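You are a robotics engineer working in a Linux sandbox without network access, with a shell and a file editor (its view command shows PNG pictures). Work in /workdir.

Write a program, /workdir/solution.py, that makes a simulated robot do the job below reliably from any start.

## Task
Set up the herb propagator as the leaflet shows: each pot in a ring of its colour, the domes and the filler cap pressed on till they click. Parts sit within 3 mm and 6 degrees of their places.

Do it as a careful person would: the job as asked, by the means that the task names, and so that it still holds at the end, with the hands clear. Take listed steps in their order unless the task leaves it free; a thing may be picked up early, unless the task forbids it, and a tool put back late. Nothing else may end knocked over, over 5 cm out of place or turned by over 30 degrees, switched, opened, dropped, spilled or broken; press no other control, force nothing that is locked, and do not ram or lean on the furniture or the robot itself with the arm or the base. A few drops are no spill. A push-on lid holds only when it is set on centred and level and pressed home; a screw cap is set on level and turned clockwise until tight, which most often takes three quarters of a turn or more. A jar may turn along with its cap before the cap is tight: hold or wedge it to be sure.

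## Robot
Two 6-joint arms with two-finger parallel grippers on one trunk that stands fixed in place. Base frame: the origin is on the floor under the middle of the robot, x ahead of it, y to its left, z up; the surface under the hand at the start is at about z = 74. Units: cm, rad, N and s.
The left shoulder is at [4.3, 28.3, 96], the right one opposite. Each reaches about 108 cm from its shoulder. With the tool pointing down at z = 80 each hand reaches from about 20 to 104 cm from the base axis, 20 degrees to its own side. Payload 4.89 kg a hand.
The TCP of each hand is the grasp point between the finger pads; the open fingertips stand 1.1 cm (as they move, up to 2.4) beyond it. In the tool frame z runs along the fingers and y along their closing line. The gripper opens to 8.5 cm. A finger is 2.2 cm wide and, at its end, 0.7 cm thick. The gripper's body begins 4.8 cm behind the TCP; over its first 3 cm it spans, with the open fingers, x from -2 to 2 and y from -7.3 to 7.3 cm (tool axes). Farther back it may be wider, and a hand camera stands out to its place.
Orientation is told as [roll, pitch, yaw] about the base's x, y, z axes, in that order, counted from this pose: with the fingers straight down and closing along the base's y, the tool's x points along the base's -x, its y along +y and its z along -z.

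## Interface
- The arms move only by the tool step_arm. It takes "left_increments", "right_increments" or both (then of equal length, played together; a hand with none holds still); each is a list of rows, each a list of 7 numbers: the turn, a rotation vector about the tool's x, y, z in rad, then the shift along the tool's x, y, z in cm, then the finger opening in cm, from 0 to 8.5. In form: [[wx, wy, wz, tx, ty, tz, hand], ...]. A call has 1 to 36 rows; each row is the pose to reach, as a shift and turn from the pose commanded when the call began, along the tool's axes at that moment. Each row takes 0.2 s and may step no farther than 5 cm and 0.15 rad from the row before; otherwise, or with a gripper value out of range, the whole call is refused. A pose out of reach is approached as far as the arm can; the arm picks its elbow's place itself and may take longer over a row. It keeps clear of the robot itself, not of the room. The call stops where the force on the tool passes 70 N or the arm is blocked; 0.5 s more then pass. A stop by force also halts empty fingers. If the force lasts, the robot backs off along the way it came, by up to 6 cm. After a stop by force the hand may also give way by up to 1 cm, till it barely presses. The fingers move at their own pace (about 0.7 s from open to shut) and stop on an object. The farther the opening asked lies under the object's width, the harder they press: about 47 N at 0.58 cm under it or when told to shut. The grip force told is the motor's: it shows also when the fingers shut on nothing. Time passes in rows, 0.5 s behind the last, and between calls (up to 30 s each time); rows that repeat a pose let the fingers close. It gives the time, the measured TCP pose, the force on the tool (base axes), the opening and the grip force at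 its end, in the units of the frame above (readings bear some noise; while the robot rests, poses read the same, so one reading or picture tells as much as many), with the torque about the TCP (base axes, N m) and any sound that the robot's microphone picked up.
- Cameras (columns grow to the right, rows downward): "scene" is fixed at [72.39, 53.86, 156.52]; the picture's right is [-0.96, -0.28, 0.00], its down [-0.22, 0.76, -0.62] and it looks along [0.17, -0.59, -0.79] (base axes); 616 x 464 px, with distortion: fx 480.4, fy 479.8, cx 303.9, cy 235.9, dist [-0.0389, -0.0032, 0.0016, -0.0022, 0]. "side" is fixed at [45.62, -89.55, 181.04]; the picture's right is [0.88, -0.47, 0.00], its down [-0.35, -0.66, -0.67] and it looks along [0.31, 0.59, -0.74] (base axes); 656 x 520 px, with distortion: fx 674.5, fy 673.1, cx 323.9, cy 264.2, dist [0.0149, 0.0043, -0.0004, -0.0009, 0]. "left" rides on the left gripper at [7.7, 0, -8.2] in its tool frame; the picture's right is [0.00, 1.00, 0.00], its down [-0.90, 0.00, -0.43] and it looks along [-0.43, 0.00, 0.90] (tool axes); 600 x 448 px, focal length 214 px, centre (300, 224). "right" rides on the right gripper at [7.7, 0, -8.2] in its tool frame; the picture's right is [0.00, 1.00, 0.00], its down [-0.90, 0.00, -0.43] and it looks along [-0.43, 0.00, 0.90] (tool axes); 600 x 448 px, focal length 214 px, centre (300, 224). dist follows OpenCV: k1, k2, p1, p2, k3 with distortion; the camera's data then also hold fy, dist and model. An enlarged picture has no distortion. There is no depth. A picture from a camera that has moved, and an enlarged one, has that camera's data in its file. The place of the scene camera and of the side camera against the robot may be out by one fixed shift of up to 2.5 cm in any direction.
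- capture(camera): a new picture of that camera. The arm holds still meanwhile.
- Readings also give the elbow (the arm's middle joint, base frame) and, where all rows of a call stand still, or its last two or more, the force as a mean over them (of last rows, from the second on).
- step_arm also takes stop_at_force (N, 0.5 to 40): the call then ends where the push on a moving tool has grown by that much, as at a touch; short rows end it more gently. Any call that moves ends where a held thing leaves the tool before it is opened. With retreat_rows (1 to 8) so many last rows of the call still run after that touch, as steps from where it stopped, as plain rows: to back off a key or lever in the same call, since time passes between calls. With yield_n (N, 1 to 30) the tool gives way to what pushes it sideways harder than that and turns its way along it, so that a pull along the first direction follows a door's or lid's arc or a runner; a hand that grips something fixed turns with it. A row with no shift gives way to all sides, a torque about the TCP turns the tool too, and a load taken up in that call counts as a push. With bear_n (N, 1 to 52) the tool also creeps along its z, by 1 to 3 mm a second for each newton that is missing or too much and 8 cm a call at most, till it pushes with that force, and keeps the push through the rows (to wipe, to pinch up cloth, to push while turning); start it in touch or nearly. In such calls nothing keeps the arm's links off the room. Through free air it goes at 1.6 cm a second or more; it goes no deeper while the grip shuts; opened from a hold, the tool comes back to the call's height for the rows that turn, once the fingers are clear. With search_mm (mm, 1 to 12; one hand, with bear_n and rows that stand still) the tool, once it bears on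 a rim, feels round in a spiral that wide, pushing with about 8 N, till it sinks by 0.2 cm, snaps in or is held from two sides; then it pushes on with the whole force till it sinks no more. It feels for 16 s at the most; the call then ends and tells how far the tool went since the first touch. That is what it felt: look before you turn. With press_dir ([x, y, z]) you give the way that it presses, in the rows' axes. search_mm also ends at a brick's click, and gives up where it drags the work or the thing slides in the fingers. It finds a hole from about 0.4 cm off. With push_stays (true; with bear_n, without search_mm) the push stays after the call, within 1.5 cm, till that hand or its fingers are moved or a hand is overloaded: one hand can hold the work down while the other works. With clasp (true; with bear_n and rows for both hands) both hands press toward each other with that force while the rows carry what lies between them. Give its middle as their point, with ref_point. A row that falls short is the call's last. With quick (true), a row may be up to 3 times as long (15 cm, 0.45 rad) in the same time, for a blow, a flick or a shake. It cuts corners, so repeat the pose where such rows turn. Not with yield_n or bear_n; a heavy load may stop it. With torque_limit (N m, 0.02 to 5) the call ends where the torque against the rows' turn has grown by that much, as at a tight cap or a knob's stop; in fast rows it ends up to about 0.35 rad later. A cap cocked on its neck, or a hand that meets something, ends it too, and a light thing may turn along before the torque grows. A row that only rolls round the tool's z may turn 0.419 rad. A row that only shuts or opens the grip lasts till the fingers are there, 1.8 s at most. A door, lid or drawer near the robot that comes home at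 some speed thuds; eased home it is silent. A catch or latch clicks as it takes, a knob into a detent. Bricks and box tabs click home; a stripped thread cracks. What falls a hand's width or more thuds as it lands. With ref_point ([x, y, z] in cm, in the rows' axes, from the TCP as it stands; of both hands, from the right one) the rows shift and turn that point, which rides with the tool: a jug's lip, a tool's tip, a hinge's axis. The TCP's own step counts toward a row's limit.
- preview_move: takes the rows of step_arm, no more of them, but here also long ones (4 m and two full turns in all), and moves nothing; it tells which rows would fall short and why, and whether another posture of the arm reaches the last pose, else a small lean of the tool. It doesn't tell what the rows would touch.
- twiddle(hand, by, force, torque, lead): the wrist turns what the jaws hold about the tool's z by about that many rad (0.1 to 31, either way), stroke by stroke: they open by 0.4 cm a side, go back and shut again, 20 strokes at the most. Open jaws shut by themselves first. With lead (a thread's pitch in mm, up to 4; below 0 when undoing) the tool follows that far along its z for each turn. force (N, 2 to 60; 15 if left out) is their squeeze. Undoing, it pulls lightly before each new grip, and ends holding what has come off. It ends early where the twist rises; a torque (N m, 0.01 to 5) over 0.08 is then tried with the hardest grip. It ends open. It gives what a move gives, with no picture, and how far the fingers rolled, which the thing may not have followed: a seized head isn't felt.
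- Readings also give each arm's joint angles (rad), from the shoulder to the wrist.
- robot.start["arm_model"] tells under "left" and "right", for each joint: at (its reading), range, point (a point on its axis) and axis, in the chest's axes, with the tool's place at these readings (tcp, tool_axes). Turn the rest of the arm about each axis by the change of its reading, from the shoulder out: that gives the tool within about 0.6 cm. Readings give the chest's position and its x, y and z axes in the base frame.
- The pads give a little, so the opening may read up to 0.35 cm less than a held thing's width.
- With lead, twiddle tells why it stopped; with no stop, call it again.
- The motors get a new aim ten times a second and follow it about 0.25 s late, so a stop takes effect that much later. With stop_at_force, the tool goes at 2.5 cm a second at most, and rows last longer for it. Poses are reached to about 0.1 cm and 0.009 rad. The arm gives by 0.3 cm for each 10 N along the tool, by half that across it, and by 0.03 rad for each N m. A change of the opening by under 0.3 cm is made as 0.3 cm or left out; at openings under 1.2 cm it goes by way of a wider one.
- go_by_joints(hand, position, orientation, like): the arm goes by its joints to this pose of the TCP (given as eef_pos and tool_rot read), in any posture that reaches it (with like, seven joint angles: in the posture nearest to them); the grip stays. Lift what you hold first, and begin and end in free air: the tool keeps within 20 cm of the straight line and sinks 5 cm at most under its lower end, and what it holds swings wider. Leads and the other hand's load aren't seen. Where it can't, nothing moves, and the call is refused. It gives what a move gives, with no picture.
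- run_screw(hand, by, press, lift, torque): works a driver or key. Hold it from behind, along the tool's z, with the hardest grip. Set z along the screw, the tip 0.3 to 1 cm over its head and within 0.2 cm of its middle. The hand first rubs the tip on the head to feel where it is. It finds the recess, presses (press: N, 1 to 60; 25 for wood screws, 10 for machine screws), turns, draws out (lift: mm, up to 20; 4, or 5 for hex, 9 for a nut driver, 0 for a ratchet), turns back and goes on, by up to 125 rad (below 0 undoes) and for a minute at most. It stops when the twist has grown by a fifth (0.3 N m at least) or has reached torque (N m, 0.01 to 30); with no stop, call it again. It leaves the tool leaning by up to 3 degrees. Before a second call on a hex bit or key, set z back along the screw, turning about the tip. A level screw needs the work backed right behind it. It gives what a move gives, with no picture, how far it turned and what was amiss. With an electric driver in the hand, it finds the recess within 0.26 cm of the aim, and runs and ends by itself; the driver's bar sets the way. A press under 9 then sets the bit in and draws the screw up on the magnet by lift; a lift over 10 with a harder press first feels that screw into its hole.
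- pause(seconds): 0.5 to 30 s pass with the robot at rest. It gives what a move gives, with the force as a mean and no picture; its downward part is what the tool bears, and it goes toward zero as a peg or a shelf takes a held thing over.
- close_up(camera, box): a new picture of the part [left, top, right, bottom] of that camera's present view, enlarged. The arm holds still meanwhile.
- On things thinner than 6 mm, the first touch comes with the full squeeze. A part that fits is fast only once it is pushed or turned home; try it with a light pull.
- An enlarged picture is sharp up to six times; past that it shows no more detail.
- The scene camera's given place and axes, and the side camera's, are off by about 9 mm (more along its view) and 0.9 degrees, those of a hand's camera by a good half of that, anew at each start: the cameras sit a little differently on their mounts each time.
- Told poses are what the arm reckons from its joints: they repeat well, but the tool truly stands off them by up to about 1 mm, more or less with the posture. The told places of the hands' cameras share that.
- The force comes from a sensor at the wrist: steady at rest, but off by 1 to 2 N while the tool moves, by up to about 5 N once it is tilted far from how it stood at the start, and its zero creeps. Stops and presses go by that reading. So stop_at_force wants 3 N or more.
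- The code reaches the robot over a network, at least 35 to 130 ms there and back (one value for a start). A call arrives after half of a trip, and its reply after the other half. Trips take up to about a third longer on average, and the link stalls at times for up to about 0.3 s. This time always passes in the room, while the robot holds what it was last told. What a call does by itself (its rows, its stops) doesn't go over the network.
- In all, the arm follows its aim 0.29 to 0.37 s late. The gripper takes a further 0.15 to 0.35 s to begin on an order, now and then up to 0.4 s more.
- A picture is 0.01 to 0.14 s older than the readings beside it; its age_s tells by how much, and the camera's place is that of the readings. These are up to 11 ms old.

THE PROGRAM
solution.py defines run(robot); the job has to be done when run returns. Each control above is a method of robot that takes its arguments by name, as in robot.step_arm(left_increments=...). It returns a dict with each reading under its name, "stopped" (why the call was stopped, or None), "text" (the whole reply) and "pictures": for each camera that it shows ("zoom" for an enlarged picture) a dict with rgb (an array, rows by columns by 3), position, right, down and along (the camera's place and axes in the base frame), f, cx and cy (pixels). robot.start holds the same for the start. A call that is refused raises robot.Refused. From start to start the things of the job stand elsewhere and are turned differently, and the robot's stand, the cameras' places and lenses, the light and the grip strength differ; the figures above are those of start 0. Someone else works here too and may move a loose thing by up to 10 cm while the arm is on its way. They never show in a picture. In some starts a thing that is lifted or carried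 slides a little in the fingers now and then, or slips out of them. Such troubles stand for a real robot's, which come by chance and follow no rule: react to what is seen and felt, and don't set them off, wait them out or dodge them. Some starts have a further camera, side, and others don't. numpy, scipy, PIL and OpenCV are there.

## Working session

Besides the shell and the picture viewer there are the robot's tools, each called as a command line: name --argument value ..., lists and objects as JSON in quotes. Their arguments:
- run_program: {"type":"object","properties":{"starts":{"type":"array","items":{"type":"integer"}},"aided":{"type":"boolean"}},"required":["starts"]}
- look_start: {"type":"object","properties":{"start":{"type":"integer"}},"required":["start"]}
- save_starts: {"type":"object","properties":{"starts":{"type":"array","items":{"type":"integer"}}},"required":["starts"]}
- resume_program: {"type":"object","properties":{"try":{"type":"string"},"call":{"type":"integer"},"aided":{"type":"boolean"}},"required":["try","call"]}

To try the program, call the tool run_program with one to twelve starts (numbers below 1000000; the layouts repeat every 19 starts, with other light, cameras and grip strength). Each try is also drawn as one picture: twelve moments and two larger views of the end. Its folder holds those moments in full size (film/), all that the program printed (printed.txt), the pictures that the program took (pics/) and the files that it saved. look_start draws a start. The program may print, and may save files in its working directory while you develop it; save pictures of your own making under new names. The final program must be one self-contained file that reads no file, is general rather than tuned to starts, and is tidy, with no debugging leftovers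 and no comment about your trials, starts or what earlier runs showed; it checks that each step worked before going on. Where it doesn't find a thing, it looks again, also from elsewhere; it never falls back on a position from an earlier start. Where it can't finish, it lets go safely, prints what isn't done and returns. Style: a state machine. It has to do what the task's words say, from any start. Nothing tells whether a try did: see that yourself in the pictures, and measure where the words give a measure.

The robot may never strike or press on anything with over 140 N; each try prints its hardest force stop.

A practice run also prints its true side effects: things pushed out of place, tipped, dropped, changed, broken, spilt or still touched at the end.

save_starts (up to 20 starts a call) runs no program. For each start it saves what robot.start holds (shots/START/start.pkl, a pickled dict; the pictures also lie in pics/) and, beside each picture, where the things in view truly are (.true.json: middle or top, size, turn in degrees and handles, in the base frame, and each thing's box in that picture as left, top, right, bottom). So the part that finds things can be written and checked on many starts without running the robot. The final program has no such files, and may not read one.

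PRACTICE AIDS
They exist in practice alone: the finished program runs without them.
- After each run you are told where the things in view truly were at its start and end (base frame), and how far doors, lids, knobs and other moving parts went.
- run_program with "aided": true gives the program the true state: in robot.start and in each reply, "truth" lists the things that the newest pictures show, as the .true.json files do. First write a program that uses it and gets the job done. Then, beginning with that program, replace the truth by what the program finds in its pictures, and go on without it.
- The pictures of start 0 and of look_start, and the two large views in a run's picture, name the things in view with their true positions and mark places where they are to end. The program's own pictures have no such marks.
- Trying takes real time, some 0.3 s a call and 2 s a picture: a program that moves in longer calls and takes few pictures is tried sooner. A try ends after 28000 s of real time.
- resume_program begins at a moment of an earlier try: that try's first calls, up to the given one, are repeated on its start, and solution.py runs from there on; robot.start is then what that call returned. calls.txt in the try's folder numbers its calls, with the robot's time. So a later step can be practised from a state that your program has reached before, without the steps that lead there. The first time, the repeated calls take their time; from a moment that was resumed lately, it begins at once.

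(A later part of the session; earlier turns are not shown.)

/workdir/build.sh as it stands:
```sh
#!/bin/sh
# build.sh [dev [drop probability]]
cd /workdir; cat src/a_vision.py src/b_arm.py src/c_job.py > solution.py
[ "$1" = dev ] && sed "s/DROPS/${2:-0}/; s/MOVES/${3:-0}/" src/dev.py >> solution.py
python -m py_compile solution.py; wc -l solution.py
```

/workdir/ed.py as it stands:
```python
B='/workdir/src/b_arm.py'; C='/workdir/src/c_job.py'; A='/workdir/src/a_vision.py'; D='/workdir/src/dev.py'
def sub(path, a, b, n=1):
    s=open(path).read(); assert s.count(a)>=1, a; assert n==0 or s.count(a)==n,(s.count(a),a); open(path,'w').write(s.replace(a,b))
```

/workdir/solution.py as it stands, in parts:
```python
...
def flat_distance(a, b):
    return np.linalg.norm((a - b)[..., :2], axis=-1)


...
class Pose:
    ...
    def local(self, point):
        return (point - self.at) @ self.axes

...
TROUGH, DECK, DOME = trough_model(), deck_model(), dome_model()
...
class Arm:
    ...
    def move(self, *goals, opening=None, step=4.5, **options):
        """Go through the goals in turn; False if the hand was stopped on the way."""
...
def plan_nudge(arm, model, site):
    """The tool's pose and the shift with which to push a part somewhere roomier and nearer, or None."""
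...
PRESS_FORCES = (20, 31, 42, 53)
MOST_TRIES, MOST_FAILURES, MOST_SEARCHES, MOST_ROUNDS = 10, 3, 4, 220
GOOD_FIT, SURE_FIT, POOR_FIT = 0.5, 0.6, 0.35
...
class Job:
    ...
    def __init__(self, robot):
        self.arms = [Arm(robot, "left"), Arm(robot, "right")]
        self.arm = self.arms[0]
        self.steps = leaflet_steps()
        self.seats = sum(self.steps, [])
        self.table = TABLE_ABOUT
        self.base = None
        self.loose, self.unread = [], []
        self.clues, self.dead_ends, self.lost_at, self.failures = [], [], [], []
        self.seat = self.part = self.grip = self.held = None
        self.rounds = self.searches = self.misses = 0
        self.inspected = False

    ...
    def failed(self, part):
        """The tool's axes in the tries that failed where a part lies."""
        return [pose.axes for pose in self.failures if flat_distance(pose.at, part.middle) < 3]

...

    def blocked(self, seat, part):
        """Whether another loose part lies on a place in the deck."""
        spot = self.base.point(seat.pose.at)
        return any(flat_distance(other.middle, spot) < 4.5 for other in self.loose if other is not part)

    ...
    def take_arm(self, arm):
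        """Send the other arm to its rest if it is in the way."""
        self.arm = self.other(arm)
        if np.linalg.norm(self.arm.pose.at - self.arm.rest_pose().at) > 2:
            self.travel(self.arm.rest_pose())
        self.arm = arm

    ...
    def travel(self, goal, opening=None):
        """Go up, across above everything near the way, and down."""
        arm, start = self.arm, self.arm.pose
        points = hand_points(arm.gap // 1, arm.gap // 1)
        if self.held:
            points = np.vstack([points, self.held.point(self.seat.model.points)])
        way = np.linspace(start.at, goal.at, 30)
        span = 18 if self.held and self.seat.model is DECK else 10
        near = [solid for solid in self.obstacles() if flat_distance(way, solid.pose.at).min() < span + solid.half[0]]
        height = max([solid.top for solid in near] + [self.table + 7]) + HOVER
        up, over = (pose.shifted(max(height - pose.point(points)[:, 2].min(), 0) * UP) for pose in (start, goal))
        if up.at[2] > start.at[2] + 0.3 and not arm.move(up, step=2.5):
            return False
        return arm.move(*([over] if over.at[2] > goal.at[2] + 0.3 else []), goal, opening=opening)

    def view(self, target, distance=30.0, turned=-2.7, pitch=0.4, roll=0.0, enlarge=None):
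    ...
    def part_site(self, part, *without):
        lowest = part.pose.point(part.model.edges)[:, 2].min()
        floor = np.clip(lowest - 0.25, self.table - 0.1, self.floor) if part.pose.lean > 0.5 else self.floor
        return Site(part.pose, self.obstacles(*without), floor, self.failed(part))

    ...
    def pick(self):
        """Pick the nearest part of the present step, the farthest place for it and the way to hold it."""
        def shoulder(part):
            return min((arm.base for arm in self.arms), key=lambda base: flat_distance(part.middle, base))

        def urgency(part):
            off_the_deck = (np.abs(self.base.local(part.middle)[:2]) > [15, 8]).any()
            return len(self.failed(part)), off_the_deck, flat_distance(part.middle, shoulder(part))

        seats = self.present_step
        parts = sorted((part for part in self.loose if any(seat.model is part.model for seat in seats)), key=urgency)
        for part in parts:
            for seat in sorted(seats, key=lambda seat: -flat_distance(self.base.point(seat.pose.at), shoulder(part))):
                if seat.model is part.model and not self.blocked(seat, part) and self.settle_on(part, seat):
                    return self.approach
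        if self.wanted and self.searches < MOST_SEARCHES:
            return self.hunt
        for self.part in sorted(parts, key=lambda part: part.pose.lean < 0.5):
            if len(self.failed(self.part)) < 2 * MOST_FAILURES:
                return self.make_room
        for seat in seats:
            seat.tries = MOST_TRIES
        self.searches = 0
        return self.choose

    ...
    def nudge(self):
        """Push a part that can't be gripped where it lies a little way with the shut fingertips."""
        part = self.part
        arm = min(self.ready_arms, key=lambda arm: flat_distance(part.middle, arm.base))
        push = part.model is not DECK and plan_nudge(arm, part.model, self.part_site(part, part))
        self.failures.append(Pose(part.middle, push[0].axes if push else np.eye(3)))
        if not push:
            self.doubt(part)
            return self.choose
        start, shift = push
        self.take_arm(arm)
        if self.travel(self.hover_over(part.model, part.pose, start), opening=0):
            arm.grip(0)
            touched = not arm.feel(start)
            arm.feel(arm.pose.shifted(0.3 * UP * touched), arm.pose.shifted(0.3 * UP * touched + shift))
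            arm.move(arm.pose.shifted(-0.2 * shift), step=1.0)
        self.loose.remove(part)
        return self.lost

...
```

```bash
cd /workdir; cat > /tmp/p.py <<'EOF'
from ed import *
sub(C, "MOST_TRIES, MOST_FAILURES, MOST_SEARCHES, MOST_ROUNDS = 10, 3, 4, 220",
       "MOST_TRIES, MOST_FAILURES, MOST_SEARCHES, MOST_NUDGES, MOST_ROUNDS = 10, 3, 4, 4, 220")
sub(C, "self.rounds = self.searches = self.misses = 0", "self.rounds = self.searches = self.misses = self.nudges = 0")
sub(C, '''        """Go up, across above everything near the way, and down."""''',
       '''        """Go up, across above everything near the way, and gently down."""''')
sub(C, '''        return arm.move(*([over] if over.at[2] > goal.at[2] + 0.3 else []), goal, opening=opening)
''', '''        if over.at[2] < goal.at[2] + 0.3:
            return arm.move(goal, opening=opening)
        return arm.move(over, opening=opening) and arm.move(goal, step=1.0, stop_at_force=15)
''')
sub(C, "if len(self.failed(self.part)) < 2 * MOST_FAILURES:", "if len(self.failed(self.part)) <= MOST_FAILURES:")
sub(C, '''        push = part.model is not DECK and plan_nudge(arm, part.model, self.part_site(part, part))
''', '''        allowed = self.nudges < MOST_NUDGES and part.model is not DECK and not self.on_the_deck(part)
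        push = allowed and plan_nudge(arm, part.model, self.part_site(part, part))
''')
sub(C, '''        start, shift = push
        self.take_arm(arm)
''', '''        start, shift = push
        self.nudges += 1
        self.take_arm(arm)
''')
sub(C, '''            off_the_deck = (np.abs(self.base.local(part.middle)[:2]) > [15, 8]).any()
            return len(self.failed(part)), off_the_deck, flat_distance(part.middle, shoulder(part))
''', '''            return len(self.failed(part)), not self.on_the_deck(part), flat_distance(part.middle, shoulder(part))
''')
sub(C, '''    def blocked(self, seat, part):
''', '''    def on_the_deck(self, part):
        return (np.abs(self.base.local(part.middle)[:2]) < [15, 8]).all()

    def blocked(self, seat, part):
''')
EOF
PYTHONPATH=. python /tmp/p.py; ./build.sh; awk 'length>120' solution.py | wc -l; mkdir -p bak/v29; cp src/*.py bak/v29/
```

```text
1829 solution.py
0
```

```bash
cd /workdir; sed -n 1,340p src/a_vision.py
```

```text
"""Set up the herb propagator in the leaflet's order.

Deck into the trough, filler cap, six pots, six domes, gauge tube, float. The hand cameras
are calibrated on the deck's rings, and every part is found by fitting its outlines to
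pictures: where it stands, how it sits in the fingers, and where it has ended up.
Units are cm, rad and N.
"""
import re
from dataclasses import dataclass, field
from functools import lru_cache

import cv2
import numpy as np
from scipy import ndimage
from scipy.spatial.transform import Rotation

UP = np.array([0.0, 0.0, 1.0])
TOOL_DOWN = np.diag([-1.0, 1.0, -1.0])
TABLE_ABOUT = 74.0
TRAY_HEIGHT = 0.4


# ---------------------------------------------------------------- geometry

def unit(vector):
    return vector / np.linalg.norm(vector, axis=-1, keepdims=True)


def flat_distance(a, b):
    return np.linalg.norm((a - b)[..., :2], axis=-1)


def wrap(angle):
    return (angle + np.pi) % (2 * np.pi) - np.pi


def ramp(value, zero, one):
    return np.clip((value - zero) / (one - zero), 0, 1)


def turn(vector):
    return Rotation.from_rotvec(vector).as_matrix()


def turn_vector(matrix):
    return Rotation.from_matrix(matrix).as_rotvec()


def tool_axes(roll_pitch_yaw):
    return Rotation.from_euler("xyz", roll_pitch_yaw).as_matrix() @ TOOL_DOWN


def tilted_axes(about_x, about_y, spin):
    return turn([about_x, about_y, 0]) @ turn(spin * UP) @ TOOL_DOWN


@dataclass
class Pose:
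    at: np.ndarray
    axes: np.ndarray = field(default_factory=lambda: np.eye(3))

    def __matmul__(self, other):
        return Pose(self.point(other.at), self.axes @ other.axes)

    def point(self, local):
        return np.asarray(local, float) @ self.axes.T + self.at

    def local(self, point):
        return (point - self.at) @ self.axes

    def inverse(self):
        return Pose(-self.at @ self.axes, self.axes.T)

    def shifted(self, shift):
        return Pose(self.at + shift, self.axes)

    @property
    def axis(self):
        return self.axes[:, 2]

    @property
    def lean(self):
        return np.arccos(np.clip(self.axes[2, 2], -1, 1))

    @property
    def yaw(self):
        return np.arctan2(self.axes[1, 0], self.axes[0, 0])


def place(x, y, z, yaw=0.0):
    return Pose(np.array([x, y, z], float), turn(yaw * UP))


@dataclass
class Solid:
    """A box, or a cylinder along its z, about the middle of its pose."""
    pose: Pose
    half: np.ndarray
    is_round: bool = False

    def placed(self, pose):
        return Solid(pose @ self.pose, self.half, self.is_round)

    @property
    def top(self):
        return self.pose.at[2] + np.abs(self.pose.axes[2]) @ self.half

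    def distance(self, points):
        p = self.pose.local(points)
        if self.is_round:
            over = np.stack([np.hypot(p[..., 0], p[..., 1]), np.abs(p[..., 2])], -1) - self.half[1:]
        else:
            over = np.abs(p) - self.half
        return np.linalg.norm(np.maximum(over, 0), axis=-1) + np.minimum(over.max(-1), 0)

    def crossed(self, eye, points, margin=0.0, beyond=False):
        """Which sight lines pass through the solid before (or also beyond) their points."""
        start, way, half = self.pose.local(eye), (points - eye) @ self.pose.axes + 1e-9, self.half + margin
        low, high = (-half - start) / way, (half - start) / way
        near, far = np.minimum(low, high).max(1), np.maximum(low, high).min(1)
        if self.is_round:
            square = (way[:, :2] ** 2).sum(1)
            middle = -(way[:, :2] @ start[:2]) / square
            spread = np.sqrt(np.maximum(middle ** 2 - (start[:2] @ start[:2] - half[0] ** 2) / square, 0))
            near, far = np.maximum(near, middle - spread), np.minimum(far, middle + spread)
        return (near < far) & (far > 0) & (beyond | (near < 1))

    def surface(self, spacing):
        """Points on the edges and faces."""
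        counts = np.ceil(2 * self.half / spacing).astype(int) + 1
        if self.is_round:
            heights = np.linspace(-self.half[2], self.half[2], counts[2])
            points = lathe(*[(self.half[0], z) for z in heights], count=max(6, 3 * counts[0]))
        else:
            grid = np.stack(np.meshgrid(*[np.linspace(-1, 1, n) for n in counts]), -1).reshape(-1, 3)
            points = grid[np.abs(grid).max(1) == 1] * self.half
        return self.pose.point(points)


def cylinder(radius, low, high, x=0.0, y=0.0):
    return Solid(place(x, y, (low + high) / 2), np.array([radius, radius, (high - low) / 2]), True)


def block(length, width, low, high, x=0.0, y=0.0):
    return Solid(place(x, y, (low + high) / 2), np.array([length, width, high - low]) / 2)


def lathe(*profile, x=0.0, y=0.0, count=72):
    angle = np.arange(count) * 2 * np.pi / count
    return np.vstack([np.column_stack([x + r * np.cos(angle), y + r * np.sin(angle), np.full(count, z)])
                      for r, z in profile])


def rounded_plate(length, width, radius, *heights):
    corner = lathe(*[(radius, z) for z in heights], count=26)
    return corner + np.sign(corner) * [length / 2 - radius, width / 2 - radius, 0]


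# ---------------------------------------------------------------- the hand

CAMERA_SLANT = np.arcsin(0.43)
CAMERA_MOUNT = Pose(np.array([7.683, 0.0, -8.155]),
                    turn([0, -CAMERA_SLANT, 0]) @ np.array([[0.0, -1, 0], [1, 0, 0], [0, 0, 1]]))
PAD_HALF_WIDTH = 1.1


def fingertip(gap):
    """How far the fingertips stand beyond the TCP; they swing on a four-bar link."""
    return np.sqrt(5.75 ** 2 - (gap / 2 - 0.57) ** 2) - 3.3


def finger_solids(gap):
    """The fingers, their links and the palm in the tool frame."""
    half, tip = gap / 2, fingertip(gap)
    elbow = (5.9 + 0.15 * half, -6.5 - 0.6 * half)
    links = [((half + 0.38, tip), (half + 0.38, tip - 3.8), 0.36, PAD_HALF_WIDTH),
             ((half + 0.7, tip - 0.9), (half + 0.95, tip - 3.8), 0.4, 0.8),
             ((half + 0.1, tip - 4.45), (half + 3.1, tip - 5.15), 0.65, 1.35),
             ((1.2, -8.2), (half + 0.8, tip - 3.95), 0.65, 1.95),
             ((half + 2.3, tip - 4.9), elbow, 0.6, 1.3),
             ((3.0, -8.35), elbow, 0.7, 1.3)]
    solids = [block(3.2, 4.8, -8.0, -4.8), block(6.6, 7.6, -14.0, -6.8)]
    for start, end, thick, wide in links:
        for side in (1, -1):
            a, b = np.array([0, side * start[0], start[1]]), np.array([0, side * end[0], end[1]])
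            along = unit(b - a)
            axes = np.column_stack([[1, 0, 0], along, np.cross([1, 0, 0], along)])
            solids.append(Solid(Pose((a + b) / 2, axes), np.array([wide, np.linalg.norm(b - a) / 2, thick])))
    return solids


# ---------------------------------------------------------------- the parts

NEAR, FAR = -1, 1
ALL_ROUND, ABOVE, HIGH, LOW = (-1, 1), (0, 1), (0.3, 1), (-1, 0.3)


@dataclass
class Outline:
    """The convex outline of some points, with the colours on its two sides.

    It counts only where it lies clear of the solids in apart, only while the sine of the camera's
    elevation over the part is within facing, and with side set only on its half near to or far
    from the camera. worth is how much it speaks against the part when it doesn't show.
    """
    points: np.ndarray
    inside: str
    outside: str = None
    apart: tuple = ()
    facing: tuple = ALL_ROUND
    side: int = 0
    count: int = 48
    worth: float = 1.0

    def faces(self, elevation_sine):
        return self.facing[0] <= elevation_sine <= self.facing[1]


@dataclass
class Marks:
    """What gives a part away in a top view: (colour, weight, x, y) at one height, blurred."""
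    height: float
    blur: float
    points: list
    yaws: tuple = (0.0,)


def ring_of(colour, weight, radius):
    return [(colour, weight / 8, x, y) for x, y, _ in lathe((radius, 0), count=8)]


def spot(colour, height, radius):
    return Marks(height, 0.25, ring_of(colour, 1, 0.6 * radius) + ring_of(colour, -1, 1.5 * radius + 0.9))


@dataclass(eq=False)
class Model:
    """A kind of part, with its z along its axis.

    band is the stretch of the axis that the pads may hold, width the part's width there and
    squeeze how much narrower the fingers are told to go; a fallen part is taken by its waist.
    In its place it reaches down by depth into what takes it; it is lowered till it touches or
    is only shy above home.
    """
    name: str
    outlines: list
    solids: list
    marks: Marks
    band: tuple = (0.0, 0.0)
    width: float = 0.0
    squeeze: float = 1.0
    depth: float = 0.0
    waist: float = None
    grip_x: float = 0.0
    clicks: bool = False
    shy: float = -0.8

    @property
    def points(self):
        return self.surface(3.0)

    @property
    def colour(self):
        return self.outlines[0].inside

    @property
    def height(self):
        return self.points[:, 2].max()

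    @property
    def edges(self):
        return np.vstack([outline.points for outline in self.outlines])

    def surface(self, spacing):
        return np.vstack([solid.surface(spacing) for solid in self.solids])

    def placed(self, pose):
        return [solid.placed(pose) for solid in self.solids]

    def middle(self, pose):
        return pose.point([0, 0, self.height / 2])


RINGS = [(colour, x, y) for colour, x in (("orange", -10.4), ("yellow", -2.8), ("purple", 4.8)) for y in (3.6, -3.6)]
FILL, LEVEL = (11.8, -3.6), (11.8, 3.6)
DECK_THICKNESS = 0.4
LEDGE_HEIGHT = 3.8


def trough_model():
    """The trough's frame is that of the deck on its ledges."""
    outline = Outline(rounded_plate(29.1, 15.1, 0.8, 0.1 - LEDGE_HEIGHT, 0.3), "green", count=200)
    walls = [block(29.2, 0.3, -LEDGE_HEIGHT, 0.4, y=y) for y in (7.45, -7.45)]
    walls += [block(0.3, 15.2, -LEDGE_HEIGHT, 0.4, x=x) for x in (14.45, -14.45)]
    marks = [("green", weight / 26, x, y) for weight, margin in ((1, -1.5), (-1, 2.5))
             for x, y, _ in rounded_plate(29.2 + 2 * margin, 15.2 + 2 * margin, 5.0, 0)]
    return Model("trough", [outline], walls, Marks(-1.5, 1.0, marks, np.radians(np.arange(-180, 0, 4))))


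def deck_model():
    knob = cylinder(1.0, 0, 2.5, x=1.0)
    outlines = [Outline(lathe((2.9, 0), x=x, y=y), colour, "pale", (knob,), ABOVE) for colour, x, y in RINGS]
    outlines += [Outline(lathe((radius, 0), x=x, y=y), "darker", "pale", (), ABOVE, NEAR, 24)
                 for radius, (x, y) in ((1.3, FILL), (0.9, LEVEL))]
    outlines.append(Outline(rounded_plate(28.4, 14.4, 0.5, 0.0), "lighter", None, (), ABOVE, FAR, 120))
    marks = [(colour, 2.5, x, y) for colour, x, y in RINGS]
    marks += [("pale", 0.2, x, y) for x, y in ((-6.6, 0), (1, 0), (8.6, 0), (12, 0), (9.2, 5.5), (9.2, -5.5))]
    return Model("deck", outlines, [block(28.4, 14.4, -DECK_THICKNESS, 0), knob],
                 Marks(0, 2.3, marks, np.radians(np.arange(-180, 180, 4))),
                 band=(0.45, 2.4), width=2.0, depth=0.8, grip_x=1.0)


def pot_model(colour):
    body, collar, neck = cylinder(1.9, 0, 3.0), cylinder(2.4, 3.0, 4.8), cylinder(2.1, 4.8, 5.4)
    outlines = [Outline(lathe((1.55, 0.0), (2.1, 3.0)), colour, apart=(collar,)),
                Outline(lathe((2.4, 3.0), (2.39, 4.76)), colour, apart=(body, neck), worth=0.5),
                Outline(lathe((2.15, 5.0), (2.0, 5.4)), colour, apart=(collar,)),
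                Outline(lathe((1.9, 5.39)), "soil", colour, (), ABOVE, NEAR),
                Outline(lathe((1.9, 5.26)), "soil", colour, (), ABOVE, FAR)]
    marks = Marks(5.2, 0.25, ring_of(colour, 1.2, 2.15) + ring_of("soil", 1, 1.3) + ring_of(colour, -0.5, 4.0))
    return Model(colour + " pot", outlines, [body, collar, neck, cylinder(1.5, 5.4, 6.6)], marks,
                 band=(3.25, 4.8), width=4.8, squeeze=0.3, depth=3.0, waist=3.9)


def dome_model():
    wall, top, knob = cylinder(2.4, 0.3, 3.0), cylinder(1.8, 3.0, 4.2), cylinder(0.62, 4.2, 4.8)
    rim = lathe((2.39, 0.0), (2.39, 0.27))
    outlines = [Outline(lathe((0.64, 4.4), (0.64, 4.75), (0.6, 4.8)), "green", facing=ABOVE),
                Outline(rim, "green", None, (wall, top), HIGH, count=72, worth=0.15),
                Outline(rim, "any green", facing=LOW, count=72)]
    return Model("dome", outlines, [cylinder(2.45, 0, 3.0), top, knob], spot("green", 4.7, 0.62),
                 band=(0.65, 2.7), width=4.85, squeeze=0.4, depth=0.6, waist=1.5, clicks=True, shy=0.7)


def cap_model():
    plug, head = cylinder(1.17, 0, 0.8), cylinder(1.6, 0.8, 2.4)
    outlines = [Outline(lathe((1.59, 0.8), (1.59, 2.1), (1.4, 2.4)), "blue", None, (plug,), (-0.6, 1), count=72),
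                Outline(lathe((1.17, 0.0), (1.17, 0.8)), "blue", apart=(head,)),
                Outline(lathe((1.57, 0.8)), "blue", None, (plug,), (-1, -0.6)),
                Outline(lathe((1.15, 0.0)), "blue", "blue", facing=(-1, -0.6))]
```

```bash
cd /workdir; sed -n 340,670p src/a_vision.py
```

```text
                Outline(lathe((1.15, 0.0)), "blue", "blue", facing=(-1, -0.6))]
    return Model("filler cap", outlines, [plug, head], spot("blue", 2.0, 1.5),
                 band=(1.1, 2.35), width=3.2, depth=0.8, waist=1.3, clicks=True)


def tube_model():
    lower, flange, upper = cylinder(0.83, 0, 3.2), cylinder(1.25, 3.2, 3.65), cylinder(0.83, 3.65, 7.6)
    outlines = [Outline(lathe((1.25, 3.2), (1.25, 3.7)), "green", apart=(upper,)),
                Outline(lathe((0.85, 3.65), (0.85, 7.6)), "glass", apart=(flange,)),
                Outline(lathe((0.85, 0.0), (0.85, 3.2)), "glass", apart=(flange, upper))]
    marks = Marks(3.5, 0.25, ring_of("green", 1.4, 1.05) + ring_of("green", -1, 2.6))
    return Model("gauge tube", outlines, [lower, flange, upper], marks,
                 band=(5.4, 7.5), width=1.65, depth=3.2, waist=1.6)


def float_model():
    shaft, tip = cylinder(0.5, 0, 7.9), cylinder(0.5, 7.9, 9.9)
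    outlines = [Outline(lathe((0.48, 7.9), (0.48, 9.7), (0.36, 9.9)), "red"),
                Outline(lathe((0.48, 0.0), (0.48, 7.9)), "grey", apart=(tip,), count=72)]
    return Model("float", outlines, [shaft, tip], spot("red", 9.0, 0.5),
                 band=(8.1, 9.75), width=1.0, depth=7.8, waist=4.5)


TROUGH, DECK, DOME = trough_model(), deck_model(), dome_model()
CAP, TUBE, FLOAT = cap_model(), tube_model(), float_model()
POTS = {colour: pot_model(colour) for colour in ("orange", "yellow", "purple")}


# ---------------------------------------------------------------- pictures

HUES = {"orange": (21, 14, 0.42), "yellow": (53, 11, 0.42), "purple": (272, 28, 0.25), "blue": (214, 16, 0.5),
        "green": (145, 27, 0.24), "any green": (124, 44, 0.22), "red": (357, 13, 0.48), "glass": (205, 28, 0.12)}
GAMMA = 2.2


def to_hsv(rgb):
    return cv2.cvtColor(np.ascontiguousarray(rgb, np.float32), cv2.COLOR_RGB2HSV)


def likeness(hsv, colour):
    """How well white-balanced pixels match a named colour, from 0 to 1."""
    hue, saturation, value = np.moveaxis(hsv, -1, 0)
    if colour == "pale":
        return ramp(saturation, 0.3, 0.15) * ramp(value, 0.35, 0.5)
    if colour == "grey":
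        return ramp(saturation, 0.3, 0.15) * ramp(value, 0.25, 0.4)
    if colour == "soil":
        return ramp(value, 0.5, 0.38) * ramp(saturation, 0.68, 0.55)
    middle, spread, least = HUES[colour]
    off = np.abs((hue - middle + 180) % 360 - 180)
    return ramp(off, spread + 4, spread - 3) * ramp(saturation, least - 0.07, least + 0.07) * ramp(value, 0.07, 0.14)


def edge_likeness(inner, outer, outline):
    """How well pairs of pixels match the two sides of an outline."""
    a, b = to_hsv(inner), to_hsv(outer)
    if outline.inside == "darker":
        return ramp(a[..., 2] / (b[..., 2] + 1e-3), 0.9, 0.75) * likeness(b, outline.outside)
    if outline.inside == "lighter":
        return ramp(b[..., 2] / (a[..., 2] + 1e-3), 0.9, 0.75) * likeness(a, "pale")
    if outline.inside in ("grey", "glass"):
        return likeness(a, outline.inside)
    beside = likeness(b, outline.outside) if outline.outside else 1 - likeness(b, outline.inside)
    return likeness(a, outline.inside) * beside


@dataclass
class Camera:
    """What has been learnt about a hand camera."""
    mount: Pose = field(default_factory=lambda: CAMERA_MOUNT)
    gain: np.ndarray = field(default_factory=lambda: np.ones(3, np.float32))
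    calibrated: bool = False


class Picture:
    def __init__(self, shot, camera, gap):
        self.camera = camera
        self.pixels = shot["rgb"].astype(np.float32) / 255
        self.focal = shot["f"]
        self.centre = np.array([shot["cx"], shot["cy"]]) - 0.5
        self.size = np.array(self.pixels.shape[1::-1])
        told = Rotation.from_matrix(np.column_stack([shot["right"], shot["down"], shot["along"]])).as_matrix()
        self.tool = Pose(np.array(shot["position"], float), told) @ CAMERA_MOUNT.inverse()
        self.fingers = [solid.placed(self.tool) for solid in finger_solids(gap)]

    @property
    def eye(self):
        return self.tool @ self.camera.mount

    def project(self, points):
        p = self.eye.local(points)
        depth = np.maximum(p[:, 2], 0.1)
        return self.centre + self.focal * p[:, :2] / depth[:, None], depth

    def sample(self, uv):
        u, v = np.moveaxis(uv.astype(np.float32), -1, 0)
        return cv2.remap(self.pixels, u, v, cv2.INTER_LINEAR, borderMode=cv2.BORDER_REPLICATE) * self.camera.gain

    def shows(self, points, screens=()):
        uv, depth = self.project(points)
        seen = (depth > 1) & (uv > 3).all(1) & (uv < self.size - 4).all(1)
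        eye = self.eye.at
        for solid in [*self.fingers, *screens]:
            seen[seen] = ~solid.crossed(eye, points[seen], 0.08)
        return seen


# ---------------------------------------------------------------- fitting outlines

@dataclass
class Edges:
    """Outline points (in the part's frame) with the edges that a picture shows for them."""
    picture: Picture
    points: np.ndarray
    normals: np.ndarray
    found: np.ndarray
    weights: np.ndarray
    outline: np.ndarray


def trace(picture, outline, pose):
    """Evenly spaced points of an outline as the picture sees it, with their outward normals."""
    uv, depth = picture.project(pose.point(outline.points))
    hull = cv2.convexHull(uv.astype(np.float32), returnPoints=False)[:, 0]
    first, second = hull, np.roll(hull, -1)
    sides = uv[second] - uv[first]
    lengths = np.linalg.norm(sides, axis=1) + 1e-9
    ends = np.cumsum(lengths)
    along = (np.arange(outline.count) + 0.5) * ends[-1] / outline.count
    k = np.searchsorted(ends, along)
    share = 1 - (ends[k] - along) / lengths[k]
    share = share * depth[first[k]] / (share * depth[first[k]] + (1 - share) * depth[second[k]])
    points = outline.points[first[k]] * (1 - share[:, None]) + outline.points[second[k]] * share[:, None]
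    normals = sides[k, ::-1] * [1, -1] / lengths[k, None]
    world, eye = pose.point(points), picture.eye.at
    keep = np.full(len(points), outline.faces(unit(eye - world.mean(0)) @ pose.axis))
    for solid in outline.apart:
        keep &= ~solid.crossed(pose.local(eye), points, 0.03, beyond=True)
    if outline.side:
        rise = picture.project(world + 0.1 * pose.axis)[0] - picture.project(world)[0]
        keep &= outline.side * (rise * normals).sum(1) > 0
    return points[keep], normals[keep]


def find_edges(picture, uv, normals, outline, reach):
    """The best matching edge within reach (pixels) along each normal, and how well it matches."""
    step = max(0.5, reach / 20)
    side = max(2, int(round(2.0 / step)))
    span = int(np.ceil(reach / step)) + side
    offsets = np.arange(-span, span + 1) * step
    line = uv[:, None] + offsets[None, :, None] * normals[:, None]
    across = (normals[:, ::-1] * [1, -1])[:, None]
    profile = sum(picture.sample(line + shift * across) for shift in (-1.2, 0, 1.2)) / 3
    inner, outer, middle = profile[:, :-2 * side], profile[:, 2 * side:], offsets[side:-side]
    contrast = np.linalg.norm(inner - outer, axis=2)
    match = edge_likeness(inner, outer, outline) * ramp(contrast, 0.03, 0.1)
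    best = (match * np.sqrt(contrast) * np.exp(-0.5 * (middle / reach) ** 2)).argmax(1)
    rows, between, offset = np.arange(len(uv)), offsets[1:] - step / 2, middle[best]
    fall = np.maximum(-np.diff(np.einsum("nkc,nc->nk", profile ** GAMMA, (inner - outer)[rows, best])), 0) ** 2
    for _ in range(3):
        near = (fall + 1e-12) * np.exp(-0.5 * ((between - offset[:, None]) / (0.8 * side * step)) ** 2)
        offset = near @ between / near.sum(1)
    return uv + offset[:, None] * normals, match[rows, best]


def observe(picture, model, pose, reach, screens):
    traced = [trace(picture, outline, pose) for outline in model.outlines]
    points, normals = np.vstack([t[0] for t in traced]), np.vstack([t[1] for t in traced])
    index = np.repeat(np.arange(len(traced)), [len(t[0]) for t in traced])
    seen = picture.shows(pose.point(points), screens)
    points, normals, index = points[seen], normals[seen], index[seen]
    uv, depth = picture.project(pose.point(points))
    weights = np.zeros(len(points))
    for k in np.unique(index):
        own = index == k
        pixels = np.clip(reach * picture.focal / depth[own].mean(), 2, 90)
        uv[own], weights[own] = find_edges(picture, uv[own], normals[own], model.outlines[k], pixels)
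    return Edges(picture, points, normals, uv, weights, index)


def misfit(edges, pose):
    """Edge errors in pixels, their gradients by the points' places, and the points."""
    picture, world = edges.picture, pose.point(edges.points)
    uv, depth = picture.project(world)
    gradient = np.column_stack([picture.focal * edges.normals, -(edges.normals * (uv - picture.centre)).sum(1)])
    return ((uv - edges.found) * edges.normals).sum(1), gradient / depth[:, None] @ picture.eye.axes.T, world


@dataclass
class Fit:
    pose: Pose
    matched: np.ndarray
    seen: np.ndarray
    score: float


def best_first(fits):
    return sorted(fits, key=lambda found: -found.score)


def fit(model, guess, pictures, slack, reach=0.6, screens=(), frame=None, camera=None):
    """Move a part from its guessed pose till its outlines lie on the pictures' edges.

    slack is the guess's uncertainty along and about the axes of frame. With a camera given,
    its place on the hand is fitted too.
    """
    frame = np.eye(3) if frame is None else frame
    pivot = np.array([0, 0, sum(model.band) / 2])
    sigma = np.r_[slack, [1.0, 1.0, 1.0, 0.02, 0.02, 0.02] if camera else []]
    change, pose, mount = np.zeros(len(sigma)), guess, camera.mount if camera else None
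    reaches = [reach] + [r for r in (1.0, 0.6, 0.35, 0.2, 0.12) if r < reach]
    for reach in reaches:
        views = [observe(picture, model, pose, reach, screens) for picture in pictures]
        for _ in range(4):
            normal, pull = np.diag(sigma ** -2.0), change / sigma ** 2
            for edges in views:
                error, gradient, world = misfit(edges, pose)
                columns = [gradient @ frame, np.cross(world - pose.point(pivot), gradient) @ frame]
                if camera:
                    tool, eye = edges.picture.tool, edges.picture.eye
                    columns += [-gradient @ tool.axes, -np.cross(world - eye.at, gradient) @ tool.axes]
                jacobian = np.hstack(columns)
                scale = np.maximum(0.6, 0.25 * reach * np.linalg.norm(gradient, axis=1))
                weight = edges.weights / (1 + (error / scale) ** 2) / (3 * scale ** 2)
                normal += jacobian.T @ (jacobian * weight[:, None])
                pull += jacobian.T @ (error * weight)
            change -= np.linalg.solve(normal, pull)
            axes = turn(frame @ change[3:6]) @ guess.axes
            pose = Pose(guess.point(pivot) + frame @ change[:3] - axes @ pivot, axes)
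            if camera:
                camera.mount = Pose(mount.at + change[6:9], turn(change[9:]) @ mount.axes)
    matched, seen = np.zeros((2, len(model.outlines)))
    for picture in pictures:
        edges = observe(picture, model, pose, 0.15, screens)
        error, gradient, _ = misfit(edges, pose)
        close = np.abs(error) < np.maximum(1.2, 0.07 * np.linalg.norm(gradient, axis=1))
        np.add.at(matched, edges.outline, close & (edges.weights > 0.3))
        np.add.at(seen, edges.outline, 1)
    worth = np.array([outline.worth for outline in model.outlines])
    return Fit(pose, matched, seen, matched @ worth / (seen @ worth + 6))


# ---------------------------------------------------------------- finding parts

CELL = 0.25
WORK_AREA = np.stack(np.meshgrid(np.arange(56, 118, CELL), np.arange(-72, 72, CELL), indexing="ij"), -1)


def top_view(picture, height):
    """The work area's colours, were everything at the given height."""
    points = np.dstack([WORK_AREA, np.full(WORK_AREA.shape[:2], height)])
    uv, depth = picture.project(points.reshape(-1, 3))
    inside = (depth > 1) & (uv > 0).all(1) & (uv < picture.size).all(1)
    view = picture.sample(np.clip(uv, 0, 2000).reshape(WORK_AREA.shape))
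    return to_hsv(view), inside.reshape(view.shape[:2])


def sightings(model, picture, height, count):
    """The poses, likeliest first, at which an upright part with its origin at that height may be."""
    marks = model.marks
    hsv, inside = top_view(picture, height + marks.height)
    maps = {colour: cv2.GaussianBlur(likeness(hsv, colour) * inside, (0, 0), marks.blur / CELL)
            for colour in {point[0] for point in marks.points}}
    best, best_yaw = np.zeros((2, *inside.shape), np.float32)
    for yaw in marks.yaws:
        sums, axes = dict.fromkeys(maps, 0), turn(yaw * UP)[:2, :2]
        for colour, weight, x, y in marks.points:
            sums[colour] += weight * np.roll(maps[colour], -np.round(axes @ [x, y] / CELL).astype(int), (0, 1))
        score = np.clip(list(sums.values()), 0, 1.5).prod(0) ** (1 / len(sums))
        best_yaw[score > best] = yaw
        best = np.maximum(best, score)
    peaks = np.argwhere((best > 0.25) & (best == ndimage.maximum_filter(best, 11)))
    peaks = sorted(map(tuple, peaks), key=lambda cell: -best[cell])[:count]
    return [place(*WORK_AREA[cell], height, best_yaw[cell]) for cell in peaks]


def white_gain(picture, deck=None):
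    """Gains that make the deck's white neutral or, till the deck is found, the palest things in view."""
    if deck is None:
        darkest = picture.pixels.min(2)
        white = picture.pixels[darkest >= np.percentile(darkest, 97)]
    else:
        points = deck.point([[x, y, 0] for x in (-13.6, -6.6, 8.6, 9.6, 13.6)
                             for y in (-6.4, -5.8, -0.4, 0.4, 5.8, 6.4)])
        white = picture.sample(picture.project(points[picture.shows(points)])[0][None])[0] / picture.camera.gain
    return (0.92 / np.median(white, axis=0)).astype(np.float32)


def strays(model, picture, points, known):
    """Which points of a grid the picture shows in the part's colour, with no known solid in line."""
    flat = points.reshape(-1, 3)
    uv, depth = picture.project(flat)
    hsv = to_hsv(picture.sample(np.clip(uv, 0, 2000).reshape(len(points), -1, 2)))
    hit = (likeness(hsv, model.colour).ravel() > 0.5) & (depth > 1) & (uv > 0).all(1) & (uv < picture.size).all(1)
    for solid in known:
        hit[hit] = ~solid.crossed(picture.eye.at, flat[hit], 0.4, beyond=True)
    return hit.reshape(points.shape[:-1]).astype(np.float32)


def stray_spots(model, picture, height, known):
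    """Where a fallen part may lie, each with the share of the view there that has its colour."""
    points = np.dstack([WORK_AREA, np.full(WORK_AREA.shape[:2], height)])
    cover = cv2.GaussianBlur(strays(model, picture, points, known), (0, 0), 1.5 / CELL)
    peaks = np.argwhere((cover > 0.025) & (cover == ndimage.maximum_filter(cover, 25)))
    return [(cover[cell], points[cell]) for cell in map(tuple, peaks)]


def any_way_up(model, spot, pictures, known, table):
    """The poses, likeliest first, in which a round part may lie within 5 cm of a spot."""
    span, heights = np.arange(-9, 9, CELL), np.arange(-4, 15, CELL)
    grid = np.stack(np.meshgrid(spot[0] + span, spot[1] + span, table + heights, indexing="ij"), -1)
    votes = ndimage.gaussian_filter(sum(strays(model, picture, grid, known) for picture in pictures), 1.0)
    cells = np.arange(votes.size).reshape(votes.shape)[16:-16:2, 16:-16:2, 16:-16:2].ravel()
    middles, strides = grid.reshape(-1, 3)[cells], np.array(votes.strides) // votes.itemsize
    edges, guesses = model.edges, []
    for lean in np.radians(np.arange(0, 181, 18)):
        coloured = np.vstack([outline.points[::3] for outline in model.outlines
                              if model.colour in outline.inside and outline.faces(np.cos(lean))])
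        middle = (coloured.min(0) + coloured.max(0)) / 2
        for heading in np.linspace(0, 2 * np.pi, int(1 + 19 * np.sin(lean)), endpoint=False):
            axes = turn(heading * UP) @ turn([0, lean, 0])
            offsets = np.unique(np.round((coloured - middle) @ axes.T / CELL).astype(int) @ strides)
            score = votes.ravel()[cells[:, None] + offsets].mean(1)
            score *= middles[:, 2] + ((edges - middle) @ axes[2]).min() > table - 1.0
            guesses.append((score.max(), Pose(middles[score.argmax()] - axes @ middle, axes)))
    return [pose for _, pose in sorted(guesses, key=lambda guess: -guess[0])]
```

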